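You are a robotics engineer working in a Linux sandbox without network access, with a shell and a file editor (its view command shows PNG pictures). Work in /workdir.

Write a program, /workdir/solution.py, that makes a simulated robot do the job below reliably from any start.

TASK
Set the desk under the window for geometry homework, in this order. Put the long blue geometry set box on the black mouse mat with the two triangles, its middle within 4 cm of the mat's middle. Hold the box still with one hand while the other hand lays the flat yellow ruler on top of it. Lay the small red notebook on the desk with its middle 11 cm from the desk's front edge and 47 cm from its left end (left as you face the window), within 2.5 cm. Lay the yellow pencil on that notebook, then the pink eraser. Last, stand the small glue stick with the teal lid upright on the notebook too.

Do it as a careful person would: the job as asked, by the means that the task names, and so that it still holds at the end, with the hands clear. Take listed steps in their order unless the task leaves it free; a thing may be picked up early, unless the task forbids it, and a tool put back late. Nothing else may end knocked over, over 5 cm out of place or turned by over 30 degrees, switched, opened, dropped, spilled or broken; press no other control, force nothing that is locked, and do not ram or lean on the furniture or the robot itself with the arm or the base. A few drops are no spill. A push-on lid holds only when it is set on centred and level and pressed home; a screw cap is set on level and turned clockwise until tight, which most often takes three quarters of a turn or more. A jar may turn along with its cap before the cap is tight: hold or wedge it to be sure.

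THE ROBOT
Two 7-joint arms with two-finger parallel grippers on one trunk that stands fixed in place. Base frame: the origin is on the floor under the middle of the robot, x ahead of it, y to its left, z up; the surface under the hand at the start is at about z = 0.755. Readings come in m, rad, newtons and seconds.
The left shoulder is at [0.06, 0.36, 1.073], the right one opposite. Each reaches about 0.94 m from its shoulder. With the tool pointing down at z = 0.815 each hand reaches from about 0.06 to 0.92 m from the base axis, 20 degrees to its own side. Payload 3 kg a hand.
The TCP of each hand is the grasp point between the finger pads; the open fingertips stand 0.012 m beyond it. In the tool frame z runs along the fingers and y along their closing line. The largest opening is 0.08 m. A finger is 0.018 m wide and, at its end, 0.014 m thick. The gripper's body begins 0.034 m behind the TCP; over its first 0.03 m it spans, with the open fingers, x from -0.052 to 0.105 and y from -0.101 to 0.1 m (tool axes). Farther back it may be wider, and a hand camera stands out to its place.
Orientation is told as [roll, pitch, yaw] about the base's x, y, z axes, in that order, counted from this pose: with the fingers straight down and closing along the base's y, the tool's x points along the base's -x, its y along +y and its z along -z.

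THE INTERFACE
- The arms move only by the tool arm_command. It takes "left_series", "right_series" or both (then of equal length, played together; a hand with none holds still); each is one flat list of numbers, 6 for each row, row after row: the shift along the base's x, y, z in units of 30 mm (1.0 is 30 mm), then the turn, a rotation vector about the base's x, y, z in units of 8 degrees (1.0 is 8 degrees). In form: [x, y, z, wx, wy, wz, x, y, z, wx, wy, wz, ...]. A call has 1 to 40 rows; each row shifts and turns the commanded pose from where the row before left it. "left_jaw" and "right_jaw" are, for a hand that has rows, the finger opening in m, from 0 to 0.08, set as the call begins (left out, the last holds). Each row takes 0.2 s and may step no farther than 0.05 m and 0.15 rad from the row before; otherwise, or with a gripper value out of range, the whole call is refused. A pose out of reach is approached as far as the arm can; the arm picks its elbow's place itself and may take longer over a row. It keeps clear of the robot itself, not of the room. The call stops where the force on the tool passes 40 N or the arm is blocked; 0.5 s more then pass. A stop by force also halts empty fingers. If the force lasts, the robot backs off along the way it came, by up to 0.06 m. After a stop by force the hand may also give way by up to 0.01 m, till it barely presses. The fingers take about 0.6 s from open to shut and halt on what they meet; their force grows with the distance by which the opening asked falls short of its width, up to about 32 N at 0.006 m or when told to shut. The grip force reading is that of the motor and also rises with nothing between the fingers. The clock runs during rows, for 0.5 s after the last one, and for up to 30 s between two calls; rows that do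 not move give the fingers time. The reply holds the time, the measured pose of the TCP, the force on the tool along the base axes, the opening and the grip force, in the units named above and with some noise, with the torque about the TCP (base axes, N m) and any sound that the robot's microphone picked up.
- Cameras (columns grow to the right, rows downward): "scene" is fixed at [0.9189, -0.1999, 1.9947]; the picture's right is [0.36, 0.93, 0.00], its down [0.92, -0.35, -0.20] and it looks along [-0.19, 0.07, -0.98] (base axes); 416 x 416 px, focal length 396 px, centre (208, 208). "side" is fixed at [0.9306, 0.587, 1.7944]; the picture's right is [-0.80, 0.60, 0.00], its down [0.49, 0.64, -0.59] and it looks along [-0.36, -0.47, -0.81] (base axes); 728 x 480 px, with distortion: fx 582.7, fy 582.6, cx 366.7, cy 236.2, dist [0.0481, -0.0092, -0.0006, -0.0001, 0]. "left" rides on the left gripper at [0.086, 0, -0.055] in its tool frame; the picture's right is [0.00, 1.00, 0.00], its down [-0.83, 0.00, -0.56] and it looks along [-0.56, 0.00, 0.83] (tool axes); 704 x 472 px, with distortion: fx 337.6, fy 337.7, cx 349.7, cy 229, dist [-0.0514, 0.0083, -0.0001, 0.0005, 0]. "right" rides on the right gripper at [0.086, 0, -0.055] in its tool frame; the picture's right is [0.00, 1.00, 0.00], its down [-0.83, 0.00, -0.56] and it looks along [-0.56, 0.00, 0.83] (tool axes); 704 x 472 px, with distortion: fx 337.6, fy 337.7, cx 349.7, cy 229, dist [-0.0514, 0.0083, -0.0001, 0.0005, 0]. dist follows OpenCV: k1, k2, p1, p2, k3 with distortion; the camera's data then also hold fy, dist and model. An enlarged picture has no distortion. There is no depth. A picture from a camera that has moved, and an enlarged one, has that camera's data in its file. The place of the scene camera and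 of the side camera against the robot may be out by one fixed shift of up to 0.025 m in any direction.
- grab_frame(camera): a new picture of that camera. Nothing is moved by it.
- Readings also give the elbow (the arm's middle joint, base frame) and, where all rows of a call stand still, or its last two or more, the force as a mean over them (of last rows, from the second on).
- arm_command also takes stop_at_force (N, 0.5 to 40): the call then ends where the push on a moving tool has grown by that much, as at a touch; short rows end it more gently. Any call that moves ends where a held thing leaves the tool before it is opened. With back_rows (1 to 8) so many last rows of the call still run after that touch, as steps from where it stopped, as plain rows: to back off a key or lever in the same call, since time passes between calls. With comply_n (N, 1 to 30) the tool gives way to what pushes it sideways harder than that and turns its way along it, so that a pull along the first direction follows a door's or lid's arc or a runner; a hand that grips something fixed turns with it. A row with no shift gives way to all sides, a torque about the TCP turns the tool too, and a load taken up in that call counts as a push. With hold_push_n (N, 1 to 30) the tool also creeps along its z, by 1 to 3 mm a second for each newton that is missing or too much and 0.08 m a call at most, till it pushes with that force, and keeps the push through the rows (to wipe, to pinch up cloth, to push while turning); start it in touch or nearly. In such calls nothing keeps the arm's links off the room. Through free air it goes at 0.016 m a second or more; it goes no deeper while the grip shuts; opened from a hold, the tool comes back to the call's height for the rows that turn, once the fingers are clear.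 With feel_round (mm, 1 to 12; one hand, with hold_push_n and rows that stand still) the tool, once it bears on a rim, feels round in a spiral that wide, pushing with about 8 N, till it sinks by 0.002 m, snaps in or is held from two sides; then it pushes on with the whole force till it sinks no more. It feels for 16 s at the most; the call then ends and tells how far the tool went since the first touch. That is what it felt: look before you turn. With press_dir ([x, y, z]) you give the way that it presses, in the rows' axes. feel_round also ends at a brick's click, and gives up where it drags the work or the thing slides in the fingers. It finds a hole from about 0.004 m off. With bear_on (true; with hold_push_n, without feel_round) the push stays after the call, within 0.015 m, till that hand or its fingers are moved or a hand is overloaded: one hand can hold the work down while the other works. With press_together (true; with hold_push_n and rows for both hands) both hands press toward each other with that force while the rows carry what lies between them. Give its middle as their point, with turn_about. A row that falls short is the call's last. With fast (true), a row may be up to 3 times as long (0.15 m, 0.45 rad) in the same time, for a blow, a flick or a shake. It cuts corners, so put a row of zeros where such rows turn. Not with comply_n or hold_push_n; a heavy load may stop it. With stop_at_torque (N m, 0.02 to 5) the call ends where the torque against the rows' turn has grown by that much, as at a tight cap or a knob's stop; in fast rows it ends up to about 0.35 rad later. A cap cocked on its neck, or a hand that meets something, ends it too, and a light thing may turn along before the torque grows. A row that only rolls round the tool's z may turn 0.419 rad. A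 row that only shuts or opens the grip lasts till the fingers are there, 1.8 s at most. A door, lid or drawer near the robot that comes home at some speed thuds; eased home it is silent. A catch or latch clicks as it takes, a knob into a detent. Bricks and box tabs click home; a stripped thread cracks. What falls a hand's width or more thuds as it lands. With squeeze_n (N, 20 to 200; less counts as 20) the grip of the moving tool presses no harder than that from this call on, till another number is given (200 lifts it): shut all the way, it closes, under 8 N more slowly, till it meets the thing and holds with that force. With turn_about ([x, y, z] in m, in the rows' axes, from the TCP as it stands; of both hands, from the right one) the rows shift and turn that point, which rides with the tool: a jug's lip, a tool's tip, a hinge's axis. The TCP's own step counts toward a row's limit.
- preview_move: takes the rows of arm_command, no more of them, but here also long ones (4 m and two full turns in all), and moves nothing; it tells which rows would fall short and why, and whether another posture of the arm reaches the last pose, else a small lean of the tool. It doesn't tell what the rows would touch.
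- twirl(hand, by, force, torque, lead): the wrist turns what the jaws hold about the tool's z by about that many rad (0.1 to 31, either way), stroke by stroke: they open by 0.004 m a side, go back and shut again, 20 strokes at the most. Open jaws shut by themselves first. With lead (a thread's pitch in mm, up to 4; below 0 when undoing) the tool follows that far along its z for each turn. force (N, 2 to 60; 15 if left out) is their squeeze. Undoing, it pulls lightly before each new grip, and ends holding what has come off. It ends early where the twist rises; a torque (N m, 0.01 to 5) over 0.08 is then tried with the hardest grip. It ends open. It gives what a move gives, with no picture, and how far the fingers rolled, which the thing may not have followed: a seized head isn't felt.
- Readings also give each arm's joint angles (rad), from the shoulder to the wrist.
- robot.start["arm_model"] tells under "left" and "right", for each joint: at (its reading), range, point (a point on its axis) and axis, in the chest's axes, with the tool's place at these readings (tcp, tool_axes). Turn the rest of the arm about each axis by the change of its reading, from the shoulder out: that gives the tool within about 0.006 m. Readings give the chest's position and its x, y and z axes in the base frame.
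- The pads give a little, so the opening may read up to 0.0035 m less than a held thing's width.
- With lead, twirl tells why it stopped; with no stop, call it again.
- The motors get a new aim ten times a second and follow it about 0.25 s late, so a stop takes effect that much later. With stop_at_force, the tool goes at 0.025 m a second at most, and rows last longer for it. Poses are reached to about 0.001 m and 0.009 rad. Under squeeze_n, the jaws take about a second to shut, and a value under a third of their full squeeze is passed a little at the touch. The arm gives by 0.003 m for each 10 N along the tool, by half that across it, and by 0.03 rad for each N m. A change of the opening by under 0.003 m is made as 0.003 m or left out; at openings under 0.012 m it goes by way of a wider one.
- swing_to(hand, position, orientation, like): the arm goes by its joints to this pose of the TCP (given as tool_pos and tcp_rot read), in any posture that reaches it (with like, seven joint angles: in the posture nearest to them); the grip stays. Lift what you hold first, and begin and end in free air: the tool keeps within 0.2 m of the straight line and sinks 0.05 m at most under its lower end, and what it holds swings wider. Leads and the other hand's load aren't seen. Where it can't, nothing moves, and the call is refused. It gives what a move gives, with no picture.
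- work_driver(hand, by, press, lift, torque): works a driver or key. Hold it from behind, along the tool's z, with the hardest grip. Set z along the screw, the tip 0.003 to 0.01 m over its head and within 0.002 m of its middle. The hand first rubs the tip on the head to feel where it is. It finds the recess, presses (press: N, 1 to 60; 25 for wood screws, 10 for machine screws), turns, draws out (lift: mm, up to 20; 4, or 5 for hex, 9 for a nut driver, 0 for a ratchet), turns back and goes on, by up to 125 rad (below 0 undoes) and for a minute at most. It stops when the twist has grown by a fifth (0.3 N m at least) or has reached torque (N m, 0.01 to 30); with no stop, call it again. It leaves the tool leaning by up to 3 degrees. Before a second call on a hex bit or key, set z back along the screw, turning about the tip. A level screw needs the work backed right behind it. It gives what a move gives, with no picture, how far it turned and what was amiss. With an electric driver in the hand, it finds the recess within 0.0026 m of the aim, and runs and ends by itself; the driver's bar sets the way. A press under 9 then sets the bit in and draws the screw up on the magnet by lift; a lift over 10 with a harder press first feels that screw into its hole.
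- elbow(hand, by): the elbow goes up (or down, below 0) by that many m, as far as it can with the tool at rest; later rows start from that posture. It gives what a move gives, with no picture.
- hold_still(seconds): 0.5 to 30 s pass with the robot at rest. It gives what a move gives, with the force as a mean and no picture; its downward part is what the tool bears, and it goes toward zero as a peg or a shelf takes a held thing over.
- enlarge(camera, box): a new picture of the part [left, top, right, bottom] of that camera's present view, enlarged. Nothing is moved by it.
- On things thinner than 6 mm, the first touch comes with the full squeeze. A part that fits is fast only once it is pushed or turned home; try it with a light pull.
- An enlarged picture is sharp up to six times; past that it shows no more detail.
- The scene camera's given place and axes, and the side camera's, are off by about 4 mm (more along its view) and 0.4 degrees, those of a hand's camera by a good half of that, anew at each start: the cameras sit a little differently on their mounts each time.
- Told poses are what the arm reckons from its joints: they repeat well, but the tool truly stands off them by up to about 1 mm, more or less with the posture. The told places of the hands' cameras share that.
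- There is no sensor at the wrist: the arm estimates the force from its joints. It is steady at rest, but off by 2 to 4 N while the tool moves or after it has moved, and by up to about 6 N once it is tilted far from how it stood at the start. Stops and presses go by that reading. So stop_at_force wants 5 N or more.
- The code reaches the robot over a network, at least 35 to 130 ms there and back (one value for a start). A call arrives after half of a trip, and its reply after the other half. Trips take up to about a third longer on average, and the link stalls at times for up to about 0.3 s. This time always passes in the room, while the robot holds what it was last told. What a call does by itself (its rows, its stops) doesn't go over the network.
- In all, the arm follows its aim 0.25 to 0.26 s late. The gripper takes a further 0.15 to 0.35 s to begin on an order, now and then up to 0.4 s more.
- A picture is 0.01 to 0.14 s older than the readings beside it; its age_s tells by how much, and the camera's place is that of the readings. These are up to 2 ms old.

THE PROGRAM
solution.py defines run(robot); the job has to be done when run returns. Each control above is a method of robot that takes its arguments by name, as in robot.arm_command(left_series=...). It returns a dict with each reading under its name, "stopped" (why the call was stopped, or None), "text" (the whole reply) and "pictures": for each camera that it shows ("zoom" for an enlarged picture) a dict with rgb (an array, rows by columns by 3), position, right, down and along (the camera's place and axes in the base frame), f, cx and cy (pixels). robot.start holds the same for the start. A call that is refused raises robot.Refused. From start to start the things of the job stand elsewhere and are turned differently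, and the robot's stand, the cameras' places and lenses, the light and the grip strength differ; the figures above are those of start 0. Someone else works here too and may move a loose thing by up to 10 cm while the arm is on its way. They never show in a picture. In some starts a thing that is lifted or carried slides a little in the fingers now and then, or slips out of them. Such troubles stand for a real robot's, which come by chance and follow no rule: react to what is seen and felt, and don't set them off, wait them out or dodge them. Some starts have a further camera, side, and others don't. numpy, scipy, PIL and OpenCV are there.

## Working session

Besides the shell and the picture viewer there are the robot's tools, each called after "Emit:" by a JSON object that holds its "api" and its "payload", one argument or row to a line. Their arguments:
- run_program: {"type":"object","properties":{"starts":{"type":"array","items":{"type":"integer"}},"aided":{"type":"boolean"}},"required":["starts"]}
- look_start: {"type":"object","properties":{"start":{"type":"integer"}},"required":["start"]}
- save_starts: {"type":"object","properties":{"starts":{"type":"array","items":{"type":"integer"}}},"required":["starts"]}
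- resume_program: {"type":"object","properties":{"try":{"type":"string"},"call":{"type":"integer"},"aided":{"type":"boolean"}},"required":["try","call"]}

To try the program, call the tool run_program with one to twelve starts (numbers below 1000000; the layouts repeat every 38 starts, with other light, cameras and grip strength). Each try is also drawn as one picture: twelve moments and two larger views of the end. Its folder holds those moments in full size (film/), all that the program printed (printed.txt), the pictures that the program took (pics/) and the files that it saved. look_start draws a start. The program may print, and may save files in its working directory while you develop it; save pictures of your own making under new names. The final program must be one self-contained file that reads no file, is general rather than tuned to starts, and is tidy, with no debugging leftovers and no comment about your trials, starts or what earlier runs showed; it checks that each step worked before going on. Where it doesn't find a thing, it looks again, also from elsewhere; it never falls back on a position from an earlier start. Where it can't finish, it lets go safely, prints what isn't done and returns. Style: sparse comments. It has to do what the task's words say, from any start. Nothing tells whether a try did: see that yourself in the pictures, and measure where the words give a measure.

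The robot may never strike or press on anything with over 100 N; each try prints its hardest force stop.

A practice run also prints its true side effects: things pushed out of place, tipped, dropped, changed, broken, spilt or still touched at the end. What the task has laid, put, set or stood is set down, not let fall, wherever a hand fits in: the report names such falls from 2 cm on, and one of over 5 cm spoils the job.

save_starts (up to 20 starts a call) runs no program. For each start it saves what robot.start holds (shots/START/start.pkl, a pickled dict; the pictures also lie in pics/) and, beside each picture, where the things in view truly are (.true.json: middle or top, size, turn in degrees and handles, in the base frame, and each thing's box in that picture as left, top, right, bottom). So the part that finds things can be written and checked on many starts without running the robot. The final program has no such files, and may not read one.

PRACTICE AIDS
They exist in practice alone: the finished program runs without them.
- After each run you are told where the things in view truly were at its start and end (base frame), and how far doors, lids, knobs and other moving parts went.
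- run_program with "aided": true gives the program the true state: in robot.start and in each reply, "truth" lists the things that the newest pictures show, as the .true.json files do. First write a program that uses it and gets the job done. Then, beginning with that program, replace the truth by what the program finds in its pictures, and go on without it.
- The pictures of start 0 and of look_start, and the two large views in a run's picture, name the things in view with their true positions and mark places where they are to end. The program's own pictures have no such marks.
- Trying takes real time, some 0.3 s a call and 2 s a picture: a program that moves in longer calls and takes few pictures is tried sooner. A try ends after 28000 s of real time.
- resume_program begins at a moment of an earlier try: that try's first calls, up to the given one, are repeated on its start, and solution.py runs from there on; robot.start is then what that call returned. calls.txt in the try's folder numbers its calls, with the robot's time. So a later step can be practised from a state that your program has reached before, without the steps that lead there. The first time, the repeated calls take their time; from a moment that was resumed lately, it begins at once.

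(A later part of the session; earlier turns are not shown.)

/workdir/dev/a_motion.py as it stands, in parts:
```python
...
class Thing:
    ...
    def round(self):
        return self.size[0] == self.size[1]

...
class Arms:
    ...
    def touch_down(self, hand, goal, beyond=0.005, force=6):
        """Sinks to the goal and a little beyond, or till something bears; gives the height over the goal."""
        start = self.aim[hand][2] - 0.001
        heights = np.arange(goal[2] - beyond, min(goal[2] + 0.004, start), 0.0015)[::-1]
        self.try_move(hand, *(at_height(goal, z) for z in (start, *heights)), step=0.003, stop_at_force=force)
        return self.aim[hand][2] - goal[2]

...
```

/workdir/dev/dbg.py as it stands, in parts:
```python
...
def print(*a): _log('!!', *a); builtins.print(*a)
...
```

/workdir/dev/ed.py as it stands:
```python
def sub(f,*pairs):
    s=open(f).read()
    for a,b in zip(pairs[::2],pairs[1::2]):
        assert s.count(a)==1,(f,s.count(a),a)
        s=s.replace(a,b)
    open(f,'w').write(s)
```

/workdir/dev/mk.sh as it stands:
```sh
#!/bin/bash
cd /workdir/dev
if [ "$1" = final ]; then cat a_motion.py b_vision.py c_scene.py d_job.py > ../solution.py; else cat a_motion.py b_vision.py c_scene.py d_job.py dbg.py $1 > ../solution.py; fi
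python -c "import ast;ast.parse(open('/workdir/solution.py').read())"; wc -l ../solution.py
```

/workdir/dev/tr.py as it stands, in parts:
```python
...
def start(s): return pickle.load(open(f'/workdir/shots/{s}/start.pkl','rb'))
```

View /workdir/runs/022_start1017/film.png

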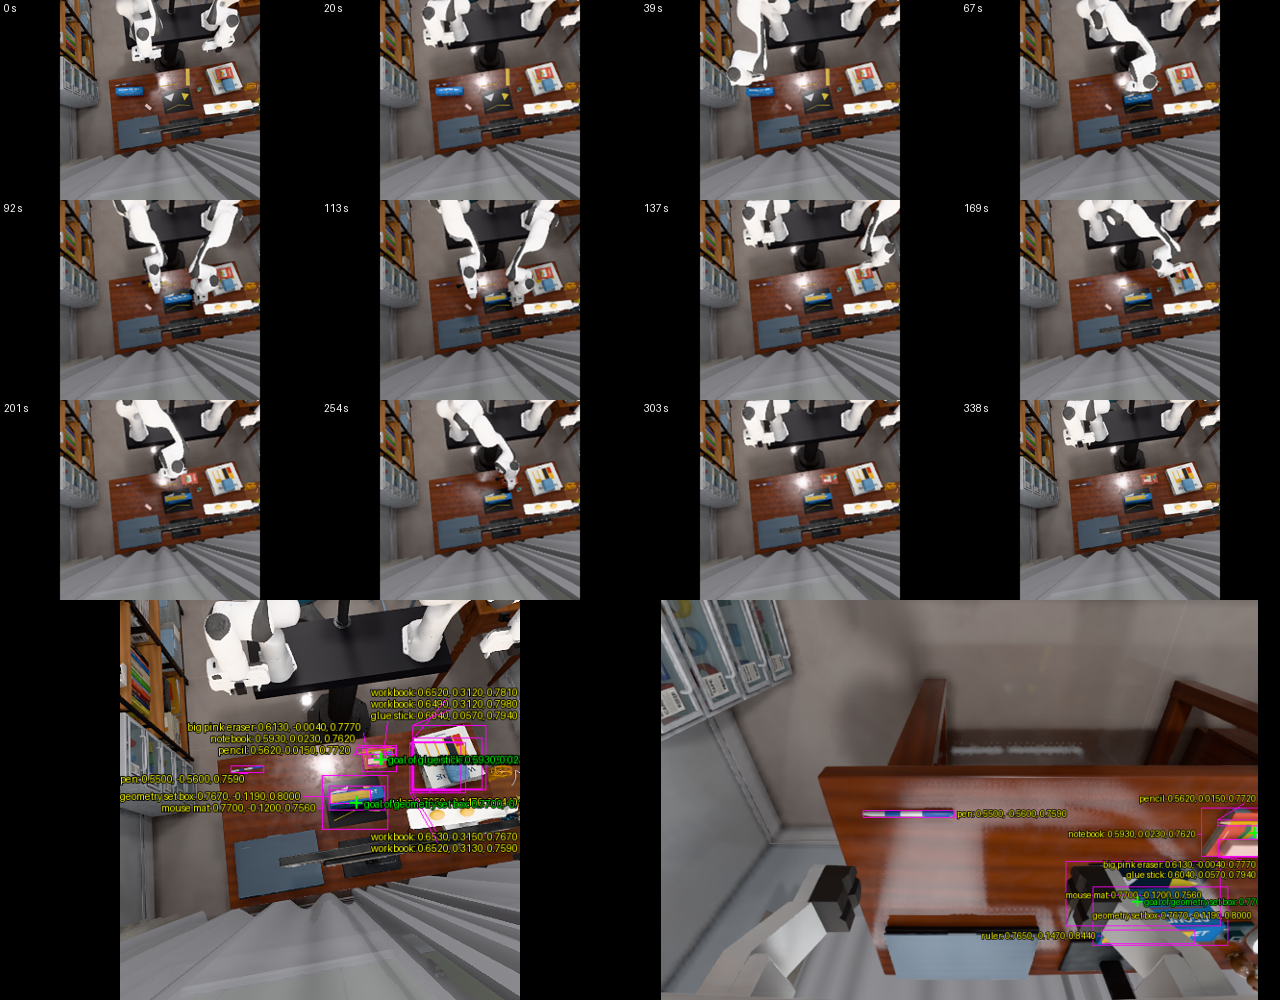

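```bash
cd /workdir/dev && ./mk.sh
```

```text
1198 ../solution.py
```

Emit:
{"api": "run_program", "payload": {
  "starts": [1017,1012],
  "aided": true
}}

```text
start 1017: the program ran to its end; ended at 324 s after 130 calls; force stops 0; side effects: none; picture: runs/023_start1017/film.png
truly, at the start (base frame, m): geometry set box middle [0.637, -0.505, 0.797], turned 83.0 degrees; mouse mat middle [0.77, -0.12, 0.756], turned -90.0 degrees; ruler middle [0.572, 0.015, 0.756], turned -11.0 degrees; notebook middle [0.61, 0.318, 0.81], turned 1.0 degrees; window desk top [0.79, -0.1, 0.755], turned -90.0 degrees; pencil middle [0.62, -0.17, 0.758], turned -90.0 degrees; big pink eraser middle [0.787, -0.373, 0.764], turned 41.0 degrees; glue stick middle [0.71, 0.08, 0.78], turned -90.0 degrees; workbook middle [0.649, 0.313, 0.798], turned -83.0 degrees; workbook middle [0.647, 0.317, 0.789], turned -84.0 degrees; workbook middle [0.652, 0.312, 0.781], turned -90.0 degrees; glue stick lid middle [0.71, 0.08, 0.812], turned -90.0 degrees; workbook middle [0.65, 0.316, 0.774], turned -86.0 degrees; earphone case middle [0.72, 0.315, 0.828], turned -85.0 degrees; workbook middle [0.653, 0.315, 0.767], turned -86.0 degrees; workbook middle [0.652, 0.313, 0.759], turned -83.0 degrees
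truly, at the end (base frame, m): geometry set box middle [0.769, -0.124, 0.8], turned 90.0 degrees; mouse mat middle [0.77, -0.12, 0.756], turned -90.0 degrees; ruler middle [0.767, -0.148, 0.844], turned -91.0 degrees; notebook middle [0.592, 0.024, 0.762], turned 0.0 degrees; window desk top [0.79, -0.1, 0.755], turned -90.0 degrees; pencil middle [0.561, 0.016, 0.772], turned -90.0 degrees; big pink eraser middle [0.611, -0.001, 0.777], turned 90.0 degrees; glue stick middle [0.605, 0.057, 0.794], turned -101.0 degrees; pen middle [0.55, -0.56, 0.759], turned -90.0 degrees; workbook middle [0.649, 0.312, 0.798], turned -83.0 degrees; workbook middle [0.647, 0.317, 0.789], turned -84.0 degrees; workbook middle [0.652, 0.312, 0.781], turned -90.0 degrees; workbook middle [0.65, 0.316, 0.774], turned -86.0 degrees; workbook middle [0.653, 0.315, 0.767], turned -86.0 degrees; workbook middle [0.652, 0.313, 0.759], turned -83.0 degrees
truly, parts that move: desk lamp head turns from 0 (shut) to 50 (open) degrees: 0.1 at the start, 0.1 to 0.1 on the way, 0.1 at the end; monitor power key slides from 0 (shut) to 2 (open) mm: -0 at the start, -0 to -0 on the way, -0 at the end; grey laptop lid turns from 0 (shut) to 110 (open) degrees: -0 at the start, -0 to -0 on the way, -0 at the end; desk lamp key slides from 0 (shut) to 2 (open) mm: -0 at the start, -0 to -0 on the way, -0 at the end; hand fan rotor turns from 0 (shut) to 360 (open) degrees: -0 at the start, -0 to -0 on the way, -0 at the end
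The desk is set.

start 1012: the program ran to its end; ended at 375 s after 153 calls; force stops 0; side effects: none; picture: runs/023_start1012/film.png
truly, at the start (base frame, m): geometry set box middle [0.65, -0.26, 0.797], turned -90.0 degrees; mouse mat middle [0.77, -0.02, 0.756], turned -90.0 degrees; ruler middle [0.581, 0.111, 0.756], turned -133.0 degrees; notebook middle [0.61, 0.418, 0.81], turned 1.0 degrees; window desk top [0.79, 0.0, 0.755], turned -90.0 degrees; pencil middle [0.583, -0.249, 0.758], turned -105.0 degrees; big pink eraser middle [0.753, -0.401, 0.764], turned -173.0 degrees; glue stick middle [0.71, 0.18, 0.78], turned -90.0 degrees; workbook middle [0.649, 0.413, 0.798], turned -83.0 degrees; workbook middle [0.647, 0.417, 0.789], turned -84.0 degrees; workbook middle [0.652, 0.412, 0.781], turned -90.0 degrees; workbook middle [0.65, 0.416, 0.774], turned -86.0 degrees; glue stick lid middle [0.71, 0.18, 0.812], turned -90.0 degrees; workbook middle [0.653, 0.415, 0.767], turned -86.0 degrees; workbook middle [0.652, 0.413, 0.759], turned -83.0 degrees; earphone case middle [0.72, 0.415, 0.828], turned -85.0 degrees
truly, at the end (base frame, m): geometry set box middle [0.773, -0.021, 0.8], turned -90.0 degrees; mouse mat middle [0.77, -0.02, 0.756], turned -90.0 degrees; ruler middle [0.771, -0.045, 0.844], turned -89.0 degrees; notebook middle [0.592, 0.118, 0.762], turned 0.0 degrees; window desk top [0.79, 0.0, 0.755], turned -90.0 degrees; pencil middle [0.561, 0.108, 0.772], turned -90.0 degrees; big pink eraser middle [0.612, 0.09, 0.777], turned -89.0 degrees; glue stick middle [0.605, 0.153, 0.794], turned -101.0 degrees; pen middle [0.55, -0.46, 0.759], turned -90.0 degrees; workbook middle [0.649, 0.412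, 0.798], turned -83.0 degrees; workbook middle [0.647, 0.417, 0.789], turned -84.0 degrees; workbook middle [0.652, 0.412, 0.781], turned -90.0 degrees; workbook middle [0.65, 0.416, 0.774], turned -86.0 degrees; workbook middle [0.653, 0.415, 0.767], turned -86.0 degrees; workbook middle [0.652, 0.413, 0.759], turned -83.0 degrees; earphone case middle [0.72, 0.415, 0.828], turned -85.0 degrees
truly, parts that move: desk lamp head turns from 0 (shut) to 50 (open) degrees: 0.1 at the start, 0.1 to 0.1 on the way, 0.1 at the end; monitor power key slides from 0 (shut) to 2 (open) mm: -0 at the start, -0 to -0 on the way, -0 at the end; grey laptop lid turns from 0 (shut) to 110 (open) degrees: -0 at the start, -0 to -0 on the way, -0 at the end; desk lamp key slides from 0 (shut) to 2 (open) mm: -0 at the start, -0 to -0 on the way, -0 at the end
Trying again: the eraser slipped out.
Trying again: the eraser slipped out.
The desk is set.
```

```bash
cd /workdir/dev && ./mk.sh final; grep -h "STOP\|!!\|ODD" ../runs/023_start1017/log.txt | cut -c1-300; echo; grep -h "near box\|truth box\|spot box\|!!\|truth note" ../runs/023_start1012/log.txt | cut -c1-200
```

```text
1136 ../solution.py
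  47.2    set_down/touch_down right [0.7715, -0.1202, 0.8234] [-0.0, 0.0, 90.0] F [0.1, -0.5, 1.1] w 0.049 11.8  STOP row 15 (right hand): touch; the commanded pose now  err [0.001, 0.001, 0.005, -0.172, 0.0, 0.012]
  68.9    pick/touch_down right [0.5936, 0.0091, 0.7673] [0.0, -0.0, 169.0] F [0.8, -0.7, 2.4] w 0.0521 0.1  STOP row 16 (right hand): touch; the commanded pose now  err [0.001, 0.0, 0.005, 0.0, -0.115, 0.113]
  95.0    set_down/touch_down right [0.7668, -0.1701, 0.855] [-0.0, 0.0, 89.0] F [-0.8, -1.3, 3.4] w 0.0331 17.0  STOP row 23 (right hand): touch; the commanded pose now  err [-0.0, 0.0, 0.005, -0.115, 0.0, -0.166]
 128.1    drag/touch_down left [0.5884, 0.3391, 0.8277] [0.0, 0.0, 2.0] F [0.2, -0.3, 1.6] w 0.0399 0.1  STOP row 19 (left hand): touch; the commanded pose now l err [0.0, 0.0, 0.004, 0.401, 0.115, 0.201]
 163.9    lower_notebook/touch_down right [0.5928, -0.0216, 0.8545] [45.0, 0.0, 0.0] F [-1.1, -0.9, 2.3] w 0.0133 18.8  STOP row 11 (right hand): touch; the commanded pose now  err [0.001, -0.0, 0.019, 0.321, 0.229, 0.115]
 199.2    pick/touch_down right [0.619, -0.1629, 0.7674] [0.0, 0.0, 90.0] F [-0.3, 0.3, 3.2] w 0.0258 0.0  STOP row 16 (right hand): touch; the commanded pose now  err [0.0, -0.001, 0.005, 0.115, 0.229, 0.129]
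 208.8    set_down/touch_down right [0.5611, 0.0243, 0.7807] [0.0, 0.0, 90.0] F [0.2, -0.8, 4.9] w 0.0065 28.8  STOP row 18 (right hand): touch; the commanded pose now  err [0.0, 0.0, 0.005, 0.115, 0.229, 0.069]
 239.7    set_down/touch_down right [0.6106, -0.0037, 0.7818] [-0.0, -0.0, 90.0] F [0.0, 0.5, 4.1] w 0.0239 18.0  STOP row 10 (right hand): touch; the commanded pose now  err [-0.0, 0.0, 0.003, -0.115, -0.115, 0.012]
 277.1    set_down/touch_down left [0.6047, 0.0609, 0.8039] [0.0, 0.0, -91.0] F [-0.3, 0.9, 0.9] w 0.0255 19.2  STOP row 9 (left hand): touch; the commanded pose now li err [0.002, 0.001, 0.005, 0.401, 0.229, -0.699]
 324.4 !! The desk is set.

  25.5      spot box [0.649, -0.263] 90 z0.755 err [-1.0, -3.0] dz 0 q 0.90 x2.15
  29.4      spot box [0.649, -0.264] 90 z0.755 err [-1.0, -4.0] dz 0 q 0.78 x1.87
  33.8      near box [0.652, -0.255] 89 z0.755 err [2.0, 5.0] dz 0 q 0.79 shift [ 8.9 -3.7]
  33.8      near box [0.652, -0.255] 89 z0.755 err [2.0, 5.0] dz 0 q 0.80 shift [0.4 0.1]
  56.9    truth box [0.65, -0.26, 0.797] -> [0.772, -0.022, 0.8] yaw -90.0 tilt 0
  56.9      spot box [0.772, -0.025] 90 z0.758 err [-0.0, -3.0] dz 0 q 0.90 x2.14
 134.7    truth notebook [0.61, 0.418, 0.81] -> [0.619, 0.316, 0.81] yaw 0.0 tilt 0
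 178.9    truth notebook [0.619, 0.316, 0.81] -> [0.592, 0.118, 0.762] yaw 0.0 tilt 0
 233.9 !! Trying again: the eraser slipped out.
 260.4 !! Trying again: the eraser slipped out.
 269.6      spot box [0.691, 0.058] 2 z0.758 err [-82.0, 79.0] dz 0 q 0.22 x0.51
 295.6      spot box [0.689, 0.06] 1 z0.758 err [-84.0, 81.0] dz 0 q 0.24 x0.56
 304.1      spot box [0.751, -0.018] 74 z0.758 err [-22.0, 3.0] dz 0 q 0.24 x0.56
 334.0      spot box [0.689, 0.058] 182 z0.758 err [-84.0, 79.0] dz 0 q 0.23 x0.55
 342.0      spot box [0.772, -0.024] 90 z0.758 err [-1.0, -3.0] dz 0 q 0.83 x1.97
 361.8      spot box [0.689, 0.06] 0 z0.758 err [-84.0, 81.0] dz 0 q 0.23 x0.55
 370.7      spot box [0.689, 0.058] 182 z0.758 err [-84.0, 79.0] dz 0 q 0.24 x0.58
 374.6 !! The desk is set.
```

```bash
cd /workdir && awk '{printf "%s:%s%s(%.1f) ", $1,$2,($4=="grab_frame"?"P":""),$2-p; p=$2}' runs/022_start1017/calls.txt; echo; echo; awk '{printf "%s:%s%s(%.1f) ", $1,$2,($4=="grab_frame"?"P":""),$2-p; p=$2}' runs/023_start1017/calls.txt; echo; grep -v "spot\|near\|pic\|truth\|grip " runs/023_start1017/log.txt | awk '{print $1,$2}' | tr '\n' ';' | cut -c1-3000
cat > solution.py <<'E'
def run(robot):
    print(robot.start["stopped"], robot.start["right_tool_pos"], robot.start["left_tool_pos"])
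E
```

```text
1:2.4(2.4) 2:3.9(1.5) 3:4.0P(0.1) 4:6.8(2.8) 5:6.8P(0.0) 6:8.4(1.6) 7:8.5P(0.1) 8:13.5(5.0) 9:13.5P(0.0) 10:19.7(6.2) 11:22.2(2.5) 12:22.3P(0.1) 13:25.9(3.6) 14:25.9P(0.0) 15:29.9(4.0) 16:30.0P(0.1) 17:30.1P(0.1) 18:32.1(2.0) 19:33.4(1.3) 20:37.0(3.6) 21:37.0P(0.0) 22:38.8(1.8) 23:38.8P(0.0) 24:42.8(4.0) 25:42.9P(0.1) 26:43.0P(0.1) 27:48.2(5.2) 28:51.4(3.2) 29:55.8(4.4) 30:59.4(3.6) 31:61.6(2.2) 32:62.8(1.2) 33:66.8(4.0) 34:66.8P(0.0) 35:69.4(2.6) 36:69.4P(0.0) 37:77.3(7.9) 38:77.4P(0.1) 39:77.5P(0.1) 40:81.1(3.6) 41:84.0(2.9) 42:87.0(3.0) 43:91.5(4.5) 44:95.5(4.0) 45:99.2(3.7) 46:102.0(2.8) 47:107.2(5.2) 48:109.6(2.4) 49:110.8(1.2) 50:113.1(2.3) 51:115.4(2.3) 52:116.6(1.2) 53:121.2(4.6) 54:125.8(4.6) 55:125.8P(0.0) 56:130.4(4.6) 57:133.5(3.1) 58:133.6P(0.1) 59:137.4(3.8) 60:141.8(4.4) 61:146.9(5.1) 62:147.9(1.0) 63:149.6(1.7) 64:149.7P(0.1) 65:153.2(3.5) 66:159.6(6.4) 67:162.7(3.1) 68:166.4(3.7) 69:169.2(2.8) 70:171.1(1.9) 71:175.1(4.0) 72:177.8(2.7) 73:179.2(1.4) 74:182.6(3.4) 75:184.7(2.1) 76:186.1(1.4) 77:189.8(3.7) 78:193.3(3.5) 79:193.5P(0.2) 80:197.7(4.2) 81:200.8(3.1) 82:200.9P(0.1) 83:208.7(7.8) 84:208.8P(0.1) 85:208.9P(0.1) 86:212.6(3.7) 87:216.7(4.1) 88:219.0(2.3) 89:223.0(4.0) 90:225.2(2.2) 91:226.3(1.1) 92:230.4(4.1) 93:230.5P(0.1) 94:234.3(3.8) 95:234.4P(0.1) 96:239.1(4.7) 97:239.1P(0.0) 98:239.2P(0.1) 99:243.1(3.9) 100:246.2(3.1) 101:251.0(4.8) 102:253.6(2.6) 103:256.0(2.4) 104:257.1(1.1) 105:261.3(4.2) 106:261.3P(0.0) 107:265.7(4.4) 108:270.3(4.6) 109:270.3P(0.0) 110:276.1(5.8) 111:276.1P(0.0) 112:276.2P(0.1) 113:282.4(6.2) 114:285.9(3.5) 115:287.7(1.8) 116:287.8P(0.1) 117:289.4(1.6) 118:291.9(2.5) 119:294.2(2.3) 120:295.4(1.2) 121:299.3(3.9) 122:299.3P(0.0) 123:303.3(4.0) 124:306.9(3.6) 125:306.9P(0.0) 126:308.9(2.0) 127:308.9P(0.0) 128:312.9(4.0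) 129:316.6(3.7) 130:316.7P(0.1) 131:320.7(4.0) 132:324.5(3.8) 133:324.5P(0.0) 134:326.3(1.8) 135:326.4P(0.1) 136:330.7(4.3) 137:334.2(3.5) 138:334.3P(0.1) 139:338.4(4.1) 

1:2.4(2.4) 2:3.9(1.5) 3:4.0P(0.1) 4:6.6(2.6) 5:6.7P(0.1) 6:8.4(1.7) 7:8.5P(0.1) 8:13.8(5.3) 9:13.9P(0.1) 10:20.3(6.4) 11:22.8(2.5) 12:22.9P(0.1) 13:26.7(3.8) 14:26.8P(0.1) 15:31.0(4.2) 16:31.1P(0.1) 17:31.2P(0.1) 18:36.5(5.3) 19:39.8(3.3) 20:43.6(3.8) 21:47.2(3.6) 22:49.3(2.1) 23:50.5(1.2) 24:54.4(3.9) 25:54.5P(0.1) 26:57.0(2.5) 27:57.0P(0.0) 28:64.6(7.6) 29:64.7P(0.1) 30:64.8P(0.1) 31:68.9(4.1) 32:71.8(2.9) 33:74.8(3.0) 34:79.3(4.5) 35:83.3(4.0) 36:87.0(3.7) 37:89.8(2.8) 38:95.0(5.2) 39:97.4(2.4) 40:98.5(1.1) 41:100.1(1.6) 42:102.4(2.3) 43:103.6(1.2) 44:108.3(4.7) 45:112.0(3.7) 46:112.1P(0.1) 47:115.9(3.8) 48:119.6(3.7) 49:119.7P(0.1) 50:123.7(4.0) 51:128.1(4.4) 52:133.3(5.2) 53:134.2(0.9) 54:135.9(1.7) 55:136.0P(0.1) 56:139.8(3.8) 57:146.3(6.5) 58:148.7(2.4) 59:152.5(3.8) 60:155.2(2.7) 61:157.2(2.0) 62:161.1(3.9) 63:163.9(2.8) 64:165.3(1.4) 65:168.6(3.3) 66:170.8(2.2) 67:172.1(1.3) 68:175.9(3.8) 69:179.6(3.7) 70:179.6P(0.0) 71:184.5(4.9) 72:187.8(3.3) 73:187.9P(0.1) 74:195.1(7.2) 75:195.2P(0.1) 76:195.3P(0.1) 77:199.2(3.9) 78:202.1(2.9) 79:204.6(2.5) 80:208.8(4.2) 81:211.1(2.3) 82:212.2(1.1) 83:216.4(4.2) 84:216.4P(0.0) 85:220.3(3.9) 86:220.4P(0.1) 87:225.2(4.8) 88:225.2P(0.0) 89:225.3P(0.1) 90:229.1(3.8) 91:232.3(3.2) 92:237.1(4.8) 93:239.7(2.6) 94:242.0(2.3) 95:243.2(1.2) 96:247.3(4.1) 97:247.3P(0.0) 98:251.8(4.5) 99:255.6(3.8) 100:255.6P(0.0) 101:261.9(6.3) 102:262.0P(0.1) 103:262.1P(0.1) 104:267.6(5.5) 105:271.1(3.5) 106:272.9(1.8) 107:272.9P(0.0) 108:274.7(1.8) 109:277.1(2.4) 110:279.2(2.1) 111:280.4(1.2) 112:284.3(3.9) 113:284.4P(0.1) 114:288.5(4.1) 115:292.1(3.6) 116:292.1P(0.0) 117:293.9(1.8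) 118:293.9P(0.0) 119:298.0(4.1) 120:301.7(3.7) 121:301.7P(0.0) 122:305.9(4.2) 123:309.8(3.9) 124:309.8P(0.0) 125:311.5(1.7) 126:311.6P(0.1) 127:315.9(4.3) 128:320.2(4.3) 129:320.2P(0.0) 130:324.4(4.2) 
2.4 park/travel;3.9 view/travel;6.6 view/travel;6.6 corner;8.4 view/travel;13.8 view/travel;20.3 park/travel;22.8 view/travel;22.8 ==;26.7 view/travel;39.8 clasp/jaws;43.6 carry/move_loaded;47.2 set_down/touch_down;49.3 release/jaws;50.5 set_down/release;50.5 ==;54.4 view/travel;54.4 ==;54.4 ==;57.0 view/travel;71.8 clasp/jaws;74.8 carry/move_loaded;79.3 lay_ruler/travel;83.3 see_to/lay_ruler;87.0 clasp/jaws;89.8 carry/move_loaded;95.0 set_down/touch_down;97.4 release/jaws;98.5 set_down/release;100.1 see_to/lay_ruler;102.4 release/jaws;103.6 lay_ruler/release;103.6 ==;108.3 park/travel;112.0 view/travel;112.0 ==;112.0 ==;115.9 park/travel;119.6 view/travel;123.7 drag/travel;128.1 drag/touch_down;133.3 lay_notebook/drag;134.2 lay_notebook/drag;134.2 ==;135.9 view/travel;139.8 park/travel;146.3 scoop/travel;148.7 lay_notebook/scoop;152.5 lay_notebook/scoop;155.2 lay_notebook/scoop;157.2 clasp/jaws;161.1 lower_notebook/move_loaded;163.9 lower_notebook/touch_down;165.3 lay_notebook/lower_notebook;168.6 lay_notebook/lower_notebook;170.8 lay_notebook/lower_notebook;172.1 lay_notebook/lower_notebook;172.1 ==;175.9 park/travel;179.6 view/travel;179.6 ==;179.6 ==;184.5 park/travel;187.8 view/travel;202.1 clasp/jaws;204.6 carry/move_loaded;208.8 set_down/touch_down;211.1 release/jaws;212.2 set_down/release;212.2 ==;216.4 view/travel;216.4 ==;216.4 ==;220.3 view/travel;232.3 clasp/jaws;237.1 carry/move_loaded;239.7 set_down/touch_down;242.0 release/jaws;243.2 set_down/release;243.2 ==;247.3 view/travel;247.3 ==;247.3 ==;251.8 park/travel;255.6 view/travel;271.1 clasp/jaws;272.9 carry/move_loaded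;274.7 carry/move_loaded;277.1 set_down/touch_down;279.2 release/jaws;280.4 set_down/release;280.4 ==;284.3 view/travel;284.3 ==;284.3 ==;288.5 park/travel;292.1 view/travel;292.1 ==;292.1 ==;293.9 view/travel;293.9 ==;293.9 ==;298.0 park/travel;301.7 view/travel;301.7 ==;301.7 ==;305.9 park/travel;309.8 view/travel;309.8 ==;309.8 ==;311.5 view/travel;311.5 ==;311.5 ==;315.9 park/travel;320.2 view/travel;320.2 ==;324.4 park/travel;324.4 !!;
```

Emit:
{"api": "resume_program", "payload": {
  "try": "022_start1017",
  "call": 54
}}

```text
start 1017: the program ran to its end; ended at 126 s after 0 calls; force stops 0; side effects: none; picture: runs/024_start1017/film.png
truly, at the start (base frame, m): geometry set box middle [0.637, -0.505, 0.797], turned 83.0 degrees; mouse mat middle [0.77, -0.12, 0.756], turned -90.0 degrees; ruler middle [0.572, 0.015, 0.756], turned -11.0 degrees; notebook middle [0.61, 0.318, 0.81], turned 1.0 degrees; window desk top [0.79, -0.1, 0.755], turned -90.0 degrees; pencil middle [0.62, -0.17, 0.758], turned -90.0 degrees; big pink eraser middle [0.787, -0.373, 0.764], turned 41.0 degrees; glue stick middle [0.71, 0.08, 0.78], turned -90.0 degrees; workbook middle [0.649, 0.313, 0.798], turned -83.0 degrees; workbook middle [0.647, 0.317, 0.789], turned -84.0 degrees; workbook middle [0.652, 0.312, 0.781], turned -90.0 degrees; glue stick lid middle [0.71, 0.08, 0.812], turned -90.0 degrees; workbook middle [0.65, 0.316, 0.774], turned -86.0 degrees; earphone case middle [0.72, 0.315, 0.828], turned -85.0 degrees; workbook middle [0.653, 0.315, 0.767], turned -86.0 degrees; workbook middle [0.652, 0.313, 0.759], turned -83.0 degrees
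truly, at the end (base frame, m): geometry set box middle [0.767, -0.119, 0.8], turned 90.0 degrees; mouse mat middle [0.77, -0.12, 0.756], turned -90.0 degrees; ruler middle [0.765, -0.147, 0.844], turned -91.0 degrees; notebook middle [0.61, 0.318, 0.81], turned 1.0 degrees; window desk top [0.79, -0.1, 0.755], turned -90.0 degrees; pencil middle [0.62, -0.17, 0.758], turned -90.0 degrees; big pink eraser middle [0.787, -0.373, 0.764], turned 41.0 degrees; glue stick middle [0.71, 0.08, 0.78], turned -90.0 degrees; monitor middle [1.005, -0.1, 0.997], turned -90.0 degrees; glue stick lid middle [0.71, 0.08, 0.812], turned -90.0 degrees; desk lamp head middle [0.945, 0.062, 1.247], turned to 0.1 degrees (shut 0.0, open 50.0); workbook middle [0.649, 0.313, 0.798], turned -83.0 degrees; workbook middle [0.647, 0.317, 0.789], turned -84.0 degrees; workbook middle [0.652, 0.312, 0.781], turned -90.0 degrees; workbook middle [0.65, 0.316, 0.774], turned -86.0 degrees; usb hub cable middle [0.97, 0.072, 0.758]
truly, parts that move: desk lamp head turns from 0 (shut) to 50 (open) degrees: 0.1 at the start, 0.1 to 0.1 on the way, 0.1 at the end; grey laptop lid turns from 0 (shut) to 110 (open) degrees: -0 at the start, -0 to -0 on the way, -0 at the end; desk lamp key slides from 0 (shut) to 2 (open) mm: -0 at the start, -0 to -0 on the way, -0 at the end
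None [0.7347, -0.1508, 1.0455] [0.3609, 0.4794, 1.0506]
```

```bash
cd /workdir && cat > solution.py <<'E'
def run(robot):
    print(robot.start["text"][:1200])
E
```

```text
(no output)
```

Emit:
{"api": "resume_program", "payload": {
  "try": "022_start1017",
  "call": 87
}}

```text
start 1017: the program ran to its end; ended at 217 s after 0 calls; force stops 0; side effects: desk pencil is still touched; picture: runs/025_start1017/film.png
truly, at the start (base frame, m): geometry set box middle [0.637, -0.505, 0.797], turned 83.0 degrees; mouse mat middle [0.77, -0.12, 0.756], turned -90.0 degrees; ruler middle [0.572, 0.015, 0.756], turned -11.0 degrees; notebook middle [0.61, 0.318, 0.81], turned 1.0 degrees; window desk top [0.79, -0.1, 0.755], turned -90.0 degrees; pencil middle [0.62, -0.17, 0.758], turned -90.0 degrees; big pink eraser middle [0.787, -0.373, 0.764], turned 41.0 degrees; glue stick middle [0.71, 0.08, 0.78], turned -90.0 degrees; workbook middle [0.649, 0.313, 0.798], turned -83.0 degrees; workbook middle [0.647, 0.317, 0.789], turned -84.0 degrees; workbook middle [0.652, 0.312, 0.781], turned -90.0 degrees; glue stick lid middle [0.71, 0.08, 0.812], turned -90.0 degrees; workbook middle [0.65, 0.316, 0.774], turned -86.0 degrees; earphone case middle [0.72, 0.315, 0.828], turned -85.0 degrees; workbook middle [0.653, 0.315, 0.767], turned -86.0 degrees; workbook middle [0.652, 0.313, 0.759], turned -83.0 degrees
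truly, at the end (base frame, m): geometry set box middle [0.767, -0.119, 0.8], turned 90.0 degrees; mouse mat middle [0.77, -0.12, 0.756], turned -90.0 degrees; ruler middle [0.765, -0.147, 0.844], turned -91.0 degrees; notebook middle [0.593, 0.023, 0.762], turned 0.0 degrees; window desk top [0.79, -0.1, 0.755], turned -90.0 degrees; pencil middle [0.619, -0.17, 0.758], turned -90.0 degrees; big pink eraser middle [0.787, -0.373, 0.764], turned 41.0 degrees; glue stick middle [0.71, 0.08, 0.78], turned -90.0 degrees; glue stick lid middle [0.71, 0.08, 0.812], turned -90.0 degrees; pen middle [0.55, -0.56, 0.759], turned -90.0 degrees; workbook middle [0.649, 0.312, 0.798], turned -83.0 degrees; workbook middle [0.647, 0.317, 0.789], turned -84.0 degrees; usb hub cable middle [0.97, 0.072, 0.758]; usb hub middle [0.905, 0.155, 0.768], turned -90.0 degrees; workbook middle [0.652, 0.312, 0.781], turned -90.0 degrees; workbook middle [0.65, 0.316, 0.774], turned -86.0 degrees
truly, parts that move: desk lamp head turns from 0 (shut) to 50 (open) degrees: 0.1 at the start, 0.1 to 0.1 on the way, 0.1 at the end; hand fan rotor turns from 0 (shut) to 360 (open) degrees: -0 at the start, -0 to -0 on the way, -0 at the end
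clock: 216.7
left_tool_pos: [0.3604, 0.4787, 1.0498]
left_tcp_rot: [0.004, 0.003, -0.001]
left_wrist_force: [0.4, 0.2, -0.8]
left_mean force: [0.36, 0.08, -0.85]
left_torque: [0.02, 0.05, 0.07]
left_width: 0.0802
left_finger_force: 0.1
left_joint angles: [0.012, -0.75, -0.368, 2.763, -0.283, 1.114, -0.138]
left_elbow: [-0.099, 0.3919, 1.357]
right_tool_pos: [0.6194, -0.1616, 0.7673]
right_tcp_rot: [0.0, -0.004, 1.566]
right_wrist_force: [1.0, -1.7, 5.8]
right_mean force: [-0.2, -1.24, 4.51]
right_torque: [-0.03, 0.1, 0.1]
right_width: 0.0065
right_finger_force: 29.4
right_joint angles: [0.084, 0.661, 0.241, 2.014, -0.304, 0.499, -1.021]
right_elbow: [0.315, -0.3191, 1.2732]
right joints allow a turn about the tool's z of: [3.84, -2.967]
chest position: [0.0002, 0.0002, 1.073]
chest axes: [[1.0, 0.0, 0.0], [0.0, 1.0, 0.0], [0.0, 0.0, 1.0]]
```

Emit:
{"api": "resume_program", "payload": {
  "try": "022_start1017",
  "call": 86
}}

```text
start 1017: the program ran to its end; ended at 213 s after 0 calls; force stops 0; side effects: none; picture: runs/026_start1017/film.png
truly, at the start (base frame, m): geometry set box middle [0.637, -0.505, 0.797], turned 83.0 degrees; mouse mat middle [0.77, -0.12, 0.756], turned -90.0 degrees; ruler middle [0.572, 0.015, 0.756], turned -11.0 degrees; notebook middle [0.61, 0.318, 0.81], turned 1.0 degrees; window desk top [0.79, -0.1, 0.755], turned -90.0 degrees; pencil middle [0.62, -0.17, 0.758], turned -90.0 degrees; big pink eraser middle [0.787, -0.373, 0.764], turned 41.0 degrees; glue stick middle [0.71, 0.08, 0.78], turned -90.0 degrees; workbook middle [0.649, 0.313, 0.798], turned -83.0 degrees; workbook middle [0.647, 0.317, 0.789], turned -84.0 degrees; workbook middle [0.652, 0.312, 0.781], turned -90.0 degrees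; glue stick lid middle [0.71, 0.08, 0.812], turned -90.0 degrees; workbook middle [0.65, 0.316, 0.774], turned -86.0 degrees; earphone case middle [0.72, 0.315, 0.828], turned -85.0 degrees; workbook middle [0.653, 0.315, 0.767], turned -86.0 degrees; workbook middle [0.652, 0.313, 0.759], turned -83.0 degrees
truly, at the end (base frame, m): geometry set box middle [0.767, -0.119, 0.8], turned 90.0 degrees; mouse mat middle [0.77, -0.12, 0.756], turned -90.0 degrees; ruler middle [0.765, -0.147, 0.844], turned -91.0 degrees; notebook middle [0.593, 0.023, 0.762], turned 0.0 degrees; window desk top [0.79, -0.1, 0.755], turned -90.0 degrees; pencil middle [0.62, -0.17, 0.758], turned -90.0 degrees; big pink eraser middle [0.787, -0.373, 0.764], turned 41.0 degrees; glue stick middle [0.71, 0.08, 0.78], turned -90.0 degrees; glue stick lid middle [0.71, 0.08, 0.812], turned -90.0 degrees; pen middle [0.55, -0.56, 0.759], turned -90.0 degrees; workbook middle [0.649, 0.312, 0.798], turned -83.0 degrees; workbook middle [0.647, 0.317, 0.789], turned -84.0 degrees; usb hub cable middle [0.97, 0.072, 0.758]; usb hub middle [0.905, 0.155, 0.768], turned -90.0 degrees; workbook middle [0.652, 0.312, 0.781], turned -90.0 degrees; workbook middle [0.65, 0.316, 0.774], turned -86.0 degrees
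truly, parts that move: desk lamp head turns from 0 (shut) to 50 (open) degrees: 0.1 at the start, 0.1 to 0.1 on the way, 0.1 at the end; hand fan rotor turns from 0 (shut) to 360 (open) degrees: -0 at the start, -0 to -0 on the way, -0 at the end
clock: 212.6
left_tool_pos: [0.3604, 0.4786, 1.0498]
left_tcp_rot: [0.004, 0.003, -0.001]
left_wrist_force: [0.3, 0.1, -0.8]
left_torque: [0.02, 0.03, 0.07]
left_width: 0.0802
left_finger_force: 0.1
left_joint angles: [0.012, -0.75, -0.368, 2.763, -0.283, 1.114, -0.138]
left_elbow: [-0.099, 0.3918, 1.3571]
right_tool_pos: [0.6197, -0.1619, 0.7673]
right_tcp_rot: [0.0, -0.003, 1.566]
right_wrist_force: [-0.2, -1.2, 4.4]
right_torque: [-0.01, 0.06, 0.12]
right_width: 0.0258
right_finger_force: 0.1
right_joint angles: [0.084, 0.661, 0.241, 2.012, -0.304, 0.501, -1.023]
right_elbow: [0.3151, -0.319, 1.2729]
right joints allow a turn about the tool's z of: [3.84, -2.967]
chest position: [0.0002, 0.0002, 1.073]
chest axes: [[1.0, 0.0, 0.0], [0.0, 1.0, 0.0], [0.0, 0.0, 1.0]]
stopped in row 15 (right hand): the force on the tool changed by as much as was asked; the commanded pose now lies on the row's line, as far along as the tool got
```

```bash
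cd /workdir/dev && ./mk.sh final
```

```text
1136 ../solution.py
```

```bash
cd /workdir && cat > solution.py <<'E'
def run(robot):
    print(robot.start["stopped"], robot.start["right_tool_pos"], robot.start["left_tool_pos"])
E
```

```text
(no output)
```

Emit:
{"api": "resume_program", "payload": {
  "try": "022_start1017",
  "call": 139
}}

```text
start 1017: the program ran to its end; ended at 338 s after 0 calls; force stops 1, the hardest at 40 N; side effects: none; picture: runs/027_start1017/film.png
truly, at the start (base frame, m): geometry set box middle [0.637, -0.505, 0.797], turned 83.0 degrees; mouse mat middle [0.77, -0.12, 0.756], turned -90.0 degrees; ruler middle [0.572, 0.015, 0.756], turned -11.0 degrees; notebook middle [0.61, 0.318, 0.81], turned 1.0 degrees; window desk top [0.79, -0.1, 0.755], turned -90.0 degrees; pencil middle [0.62, -0.17, 0.758], turned -90.0 degrees; big pink eraser middle [0.787, -0.373, 0.764], turned 41.0 degrees; glue stick middle [0.71, 0.08, 0.78], turned -90.0 degrees; workbook middle [0.649, 0.313, 0.798], turned -83.0 degrees; workbook middle [0.647, 0.317, 0.789], turned -84.0 degrees; workbook middle [0.652, 0.312, 0.781], turned -90.0 degrees; glue stick lid middle [0.71, 0.08, 0.812], turned -90.0 degrees; workbook middle [0.65, 0.316, 0.774], turned -86.0 degrees; earphone case middle [0.72, 0.315, 0.828], turned -85.0 degrees; workbook middle [0.653, 0.315, 0.767], turned -86.0 degrees; workbook middle [0.652, 0.313, 0.759], turned -83.0 degrees
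truly, at the end (base frame, m): geometry set box middle [0.767, -0.119, 0.8], turned 90.0 degrees; mouse mat middle [0.77, -0.12, 0.756], turned -90.0 degrees; ruler middle [0.765, -0.147, 0.844], turned -91.0 degrees; notebook middle [0.593, 0.023, 0.762], turned 0.0 degrees; window desk top [0.79, -0.1, 0.755], turned -90.0 degrees; pencil middle [0.562, 0.015, 0.772], turned -91.0 degrees; big pink eraser middle [0.613, -0.004, 0.777], turned 89.0 degrees; glue stick middle [0.604, 0.057, 0.794], turned -108.0 degrees; pen middle [0.55, -0.56, 0.759], turned -90.0 degrees; workbook middle [0.649, 0.312, 0.798], turned -83.0 degrees; workbook middle [0.647, 0.317, 0.789], turned -84.0 degrees; workbook middle [0.652, 0.312, 0.781], turned -90.0 degrees; workbook middle [0.65, 0.316, 0.774], turned -86.0 degrees; workbook middle [0.653, 0.315, 0.767], turned -86.0 degrees; workbook middle [0.652, 0.313, 0.759], turned -83.0 degrees
truly, parts that move: grey laptop lid turns from 0 (shut) to 110 (open) degrees: -0 at the start, -0 to -0 on the way, -0 at the end; desk lamp head turns from 0 (shut) to 50 (open) degrees: 0.1 at the start, 0.1 to 0.1 on the way, 0.1 at the end
None [0.3607, -0.4788, 1.0497] [0.36, 0.479, 1.0484]
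```

```bash
cd /workdir/dev && ./mk.sh final
```

```text
1136 ../solution.py
```

```bash
cd /workdir && cmp solution.py dev/final_v2.py && echo "final in place" && cat > solution.py <<'E'
def run(robot):
    print([line for line in robot.start["text"].split("\n") if "stop" in line or "tool_pos" in line or "wrist_force" in line])
E
```

```text
final in place
```

Emit:
{"api": "resume_program", "payload": {
  "try": "022_start1017",
  "call": 102
}}

```text
start 1017: the program ran to its end; ended at 254 s after 0 calls; force stops 1, the hardest at 40 N; side effects: bench eraser is still touched; picture: runs/028_start1017/film.png
truly, at the start (base frame, m): geometry set box middle [0.637, -0.505, 0.797], turned 83.0 degrees; mouse mat middle [0.77, -0.12, 0.756], turned -90.0 degrees; ruler middle [0.572, 0.015, 0.756], turned -11.0 degrees; notebook middle [0.61, 0.318, 0.81], turned 1.0 degrees; window desk top [0.79, -0.1, 0.755], turned -90.0 degrees; pencil middle [0.62, -0.17, 0.758], turned -90.0 degrees; big pink eraser middle [0.787, -0.373, 0.764], turned 41.0 degrees; glue stick middle [0.71, 0.08, 0.78], turned -90.0 degrees; workbook middle [0.649, 0.313, 0.798], turned -83.0 degrees; workbook middle [0.647, 0.317, 0.789], turned -84.0 degrees; workbook middle [0.652, 0.312, 0.781], turned -90.0 degrees; glue stick lid middle [0.71, 0.08, 0.812], turned -90.0 degrees; workbook middle [0.65, 0.316, 0.774], turned -86.0 degrees; earphone case middle [0.72, 0.315, 0.828], turned -85.0 degrees; workbook middle [0.653, 0.315, 0.767], turned -86.0 degrees; workbook middle [0.652, 0.313, 0.759], turned -83.0 degrees
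truly, at the end (base frame, m): geometry set box middle [0.767, -0.119, 0.8], turned 90.0 degrees; mouse mat middle [0.77, -0.12, 0.756], turned -90.0 degrees; ruler middle [0.765, -0.147, 0.844], turned -91.0 degrees; notebook middle [0.593, 0.023, 0.762], turned 0.0 degrees; window desk top [0.79, -0.1, 0.755], turned -90.0 degrees; pencil middle [0.562, 0.015, 0.772], turned -91.0 degrees; big pink eraser middle [0.613, -0.004, 0.777], turned 89.0 degrees; glue stick middle [0.71, 0.08, 0.78], turned -90.0 degrees; glue stick lid middle [0.71, 0.08, 0.812], turned -90.0 degrees; workbook middle [0.652, 0.312, 0.781], turned -90.0 degrees; workbook middle [0.649, 0.312, 0.798], turned -83.0 degrees; workbook middle [0.652, 0.313, 0.759], turned -83.0 degrees; workbook middle [0.653, 0.315, 0.767], turned -86.0 degrees; workbook middle [0.65, 0.316, 0.774], turned -86.0 degrees; workbook middle [0.647, 0.317, 0.789], turned -84.0 degrees; usb hub middle [0.905, 0.155, 0.768], turned -90.0 degrees
truly, parts that move: grey laptop lid turns from 0 (shut) to 110 (open) degrees: -0 at the start, -0 to -0 on the way, -0 at the end
['left_tool_pos: [0.3604, 0.4788, 1.0497]', 'left_wrist_force: [0.0, -0.8, -2.0]', 'right_tool_pos: [0.6129, -0.0059, 0.7823]', 'right_wrist_force: [-1.2, -0.9, 3.6]', 'stops so far: 1, the hardest at 40 N', "stopped in row 11 (right hand): the force on the tool changed by as much as was asked; the commanded pose now lies on the row's line, as far along as the tool got"]
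```

```bash
cd /workdir/dev && ./mk.sh final
```

```text
1136 ../solution.py
```

```bash
cd /workdir && cat > solution.py <<'E'
def run(robot):
    print([line for line in robot.start["text"].split("\n") if "stop" in line or "right_tool_pos" in line or "right_wrist_force" in line])
E
```

```text
(no output)
```

Emit:
{"api": "resume_program", "payload": {
  "try": "022_start1017",
  "call": 89
}}

```text
start 1017: the program ran to its end; ended at 223 s after 0 calls; force stops 1, the hardest at 40 N; side effects: desk pencil is still touched; book does not stay where it was left; picture: runs/029_start1017/film.png
truly, at the start (base frame, m): geometry set box middle [0.637, -0.505, 0.797], turned 83.0 degrees; mouse mat middle [0.77, -0.12, 0.756], turned -90.0 degrees; ruler middle [0.572, 0.015, 0.756], turned -11.0 degrees; notebook middle [0.61, 0.318, 0.81], turned 1.0 degrees; window desk top [0.79, -0.1, 0.755], turned -90.0 degrees; pencil middle [0.62, -0.17, 0.758], turned -90.0 degrees; big pink eraser middle [0.787, -0.373, 0.764], turned 41.0 degrees; glue stick middle [0.71, 0.08, 0.78], turned -90.0 degrees; workbook middle [0.649, 0.313, 0.798], turned -83.0 degrees; workbook middle [0.647, 0.317, 0.789], turned -84.0 degrees; workbook middle [0.652, 0.312, 0.781], turned -90.0 degrees; glue stick lid middle [0.71, 0.08, 0.812], turned -90.0 degrees; workbook middle [0.65, 0.316, 0.774], turned -86.0 degrees; earphone case middle [0.72, 0.315, 0.828], turned -85.0 degrees; workbook middle [0.653, 0.315, 0.767], turned -86.0 degrees; workbook middle [0.652, 0.313, 0.759], turned -83.0 degrees
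truly, at the end (base frame, m): geometry set box middle [0.767, -0.119, 0.8], turned 90.0 degrees; mouse mat middle [0.77, -0.12, 0.756], turned -90.0 degrees; ruler middle [0.765, -0.147, 0.844], turned -91.0 degrees; notebook middle [0.593, 0.023, 0.762], turned 0.0 degrees; window desk top [0.79, -0.1, 0.755], turned -90.0 degrees; pencil middle [0.562, 0.015, 0.772], turned -91.0 degrees; big pink eraser middle [0.787, -0.373, 0.764], turned 41.0 degrees; glue stick middle [0.71, 0.08, 0.78], turned -90.0 degrees; glue stick lid middle [0.71, 0.08, 0.812], turned -90.0 degrees; workbook middle [0.649, 0.312, 0.798], turned -83.0 degrees; workbook middle [0.652, 0.312, 0.781], turned -90.0 degrees; workbook middle [0.652, 0.313, 0.759], turned -83.0 degrees; workbook middle [0.653, 0.315, 0.767], turned -86.0 degrees; workbook middle [0.647, 0.317, 0.789], turned -84.0 degrees; workbook middle [0.65, 0.316, 0.774], turned -86.0 degrees; earphone case middle [0.72, 0.315, 0.828], turned -85.0 degrees
['right_tool_pos: [0.5624, 0.0235, 0.7806]', 'right_wrist_force: [-0.7, 0.6, 3.1]', 'stops so far: 1, the hardest at 40 N', 'stopped in row 17 (right hand): the force on the tool passed its limit at 40 N (the readings are from after the stop); the commanded pose is now the measured one']
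```

```bash
cd /workdir/dev && ./mk.sh final
```

```text
1136 ../solution.py
```

```bash
cd /workdir && grep -H "passed its limit" runs/*/log.txt | sed -E 's/ +/ /g; s/\(the readings.*//; s/F \[[^]]*\] w [0-9.]+ [0-9.]+//' | cut -c1-210 | tail -40; echo; grep -h "set_down/touch_down" runs/01[678]_*/log.txt runs/02[13]_*/log.txt | python3 -c "
import sys,re,collections
d=collections.defaultdict(list)
for l in sys.stdin:
    m=re.search(r'\[([-\d.]+), ([-\d.]+), ([-\d.]+)\].* w ([\d.]+)',l)
    z,w=float(m[3]),float(m[4])
    k='pencil' if w<.01 else 'eraser' if w<.0248 else 'glue' if w<.028 else 'ruler' if w<.04 else 'box'
    d[k].append(z)
for k,v in d.items(): print(k,len(v),sorted(collections.Counter(round(x*2000)/2000 for x in v).items()))
"
```

```text
runs/012_start11/log.txt: 206.2 lay_notebook/drag left [0.5458, 0.0968, 0.7808] [0.0, 0.0, 1.0]  STOP row 3 (left hand): the force on the tool passed its limit at 40 N 
runs/012_start11/log.txt: 206.2 !! Trying again: the left hand was stopped: stopped in row 3 (left hand): the force on the tool passed its limit at 40 N 
runs/014_start12/log.txt: 80.0 drag/travel left [0.6239, 0.2088, 0.8119] [0.0, 0.0, 6.0]  STOP row 8 (left hand): the force on the tool passed its limit at 44 N 
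runs/014_start12/log.txt: 80.0 !! the left hand was stopped: stopped in row 8 (left hand): the force on the tool passed its limit at 44 N 
runs/015_start20/log.txt: 86.2 lay_notebook/pull_flat left [0.4247, 0.12, 0.7829] [0.0, 0.0, -0.0]  STOP row 22 (left hand): the force on the tool passed its limit at 40 N 
runs/016_start13/log.txt: 200.1 pick/touch_down right [0.5414, -0.2178, 0.7669] [0.0, -0.0, -5.0]  STOP row 14 (right hand): the force on the tool passed its limit at 40 N 
runs/016_start16/log.txt: 211.8 set_down/touch_down right [0.5666, 0.0193, 0.7798] [0.0, -0.0, 91.0]  STOP row 16 (right hand): the force on the tool passed its limit at 40 N 

box 37 [(0.77, 1), (0.7835, 1), (0.821, 1), (0.8215, 2), (0.822, 1), (0.8225, 2), (0.823, 5), (0.8235, 10), (0.824, 13), (0.8245, 1)]
ruler 42 [(0.767, 1), (0.8545, 1), (0.855, 9), (0.8555, 15), (0.856, 2), (0.8575, 1), (0.861, 1), (0.869, 1), (0.87, 1), (0.8705, 1), (0.871, 3), (0.872, 1), (0.8725, 2), (0.873, 2), (0.8735, 1)]
pencil 35 [(0.7685, 1), (0.78, 2), (0.7805, 13), (0.781, 17), (0.7815, 1), (0.782, 1)]
eraser 36 [(0.7675, 1), (0.7705, 1), (0.7815, 1), (0.782, 4), (0.7825, 5), (0.783, 9), (0.7835, 7), (0.784, 2), (0.7845, 1), (0.787, 1), (0.788, 2), (0.789, 2)]
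glue 33 [(0.801, 1), (0.802, 1), (0.8025, 2), (0.803, 7), (0.8035, 5), (0.804, 12), (0.8045, 4), (0.8055, 1)]
```

```bash
cd /workdir/dev && python - <<'E'
from ed import sub
sub('a_motion.py', "min(goal[2] + 0.004, start), 0.0015)", "min(goal[2] + 0.004, start), 0.001)")
E
./mk.sh final && cp ../solution.py final_v3.py && diff final_v2.py final_v3.py
```

```text
1136 ../solution.py
217c217
<         heights = np.arange(goal[2] - beyond, min(goal[2] + 0.004, start), 0.0015)[::-1]
---
>         heights = np.arange(goal[2] - beyond, min(goal[2] + 0.004, start), 0.001)[::-1]
```

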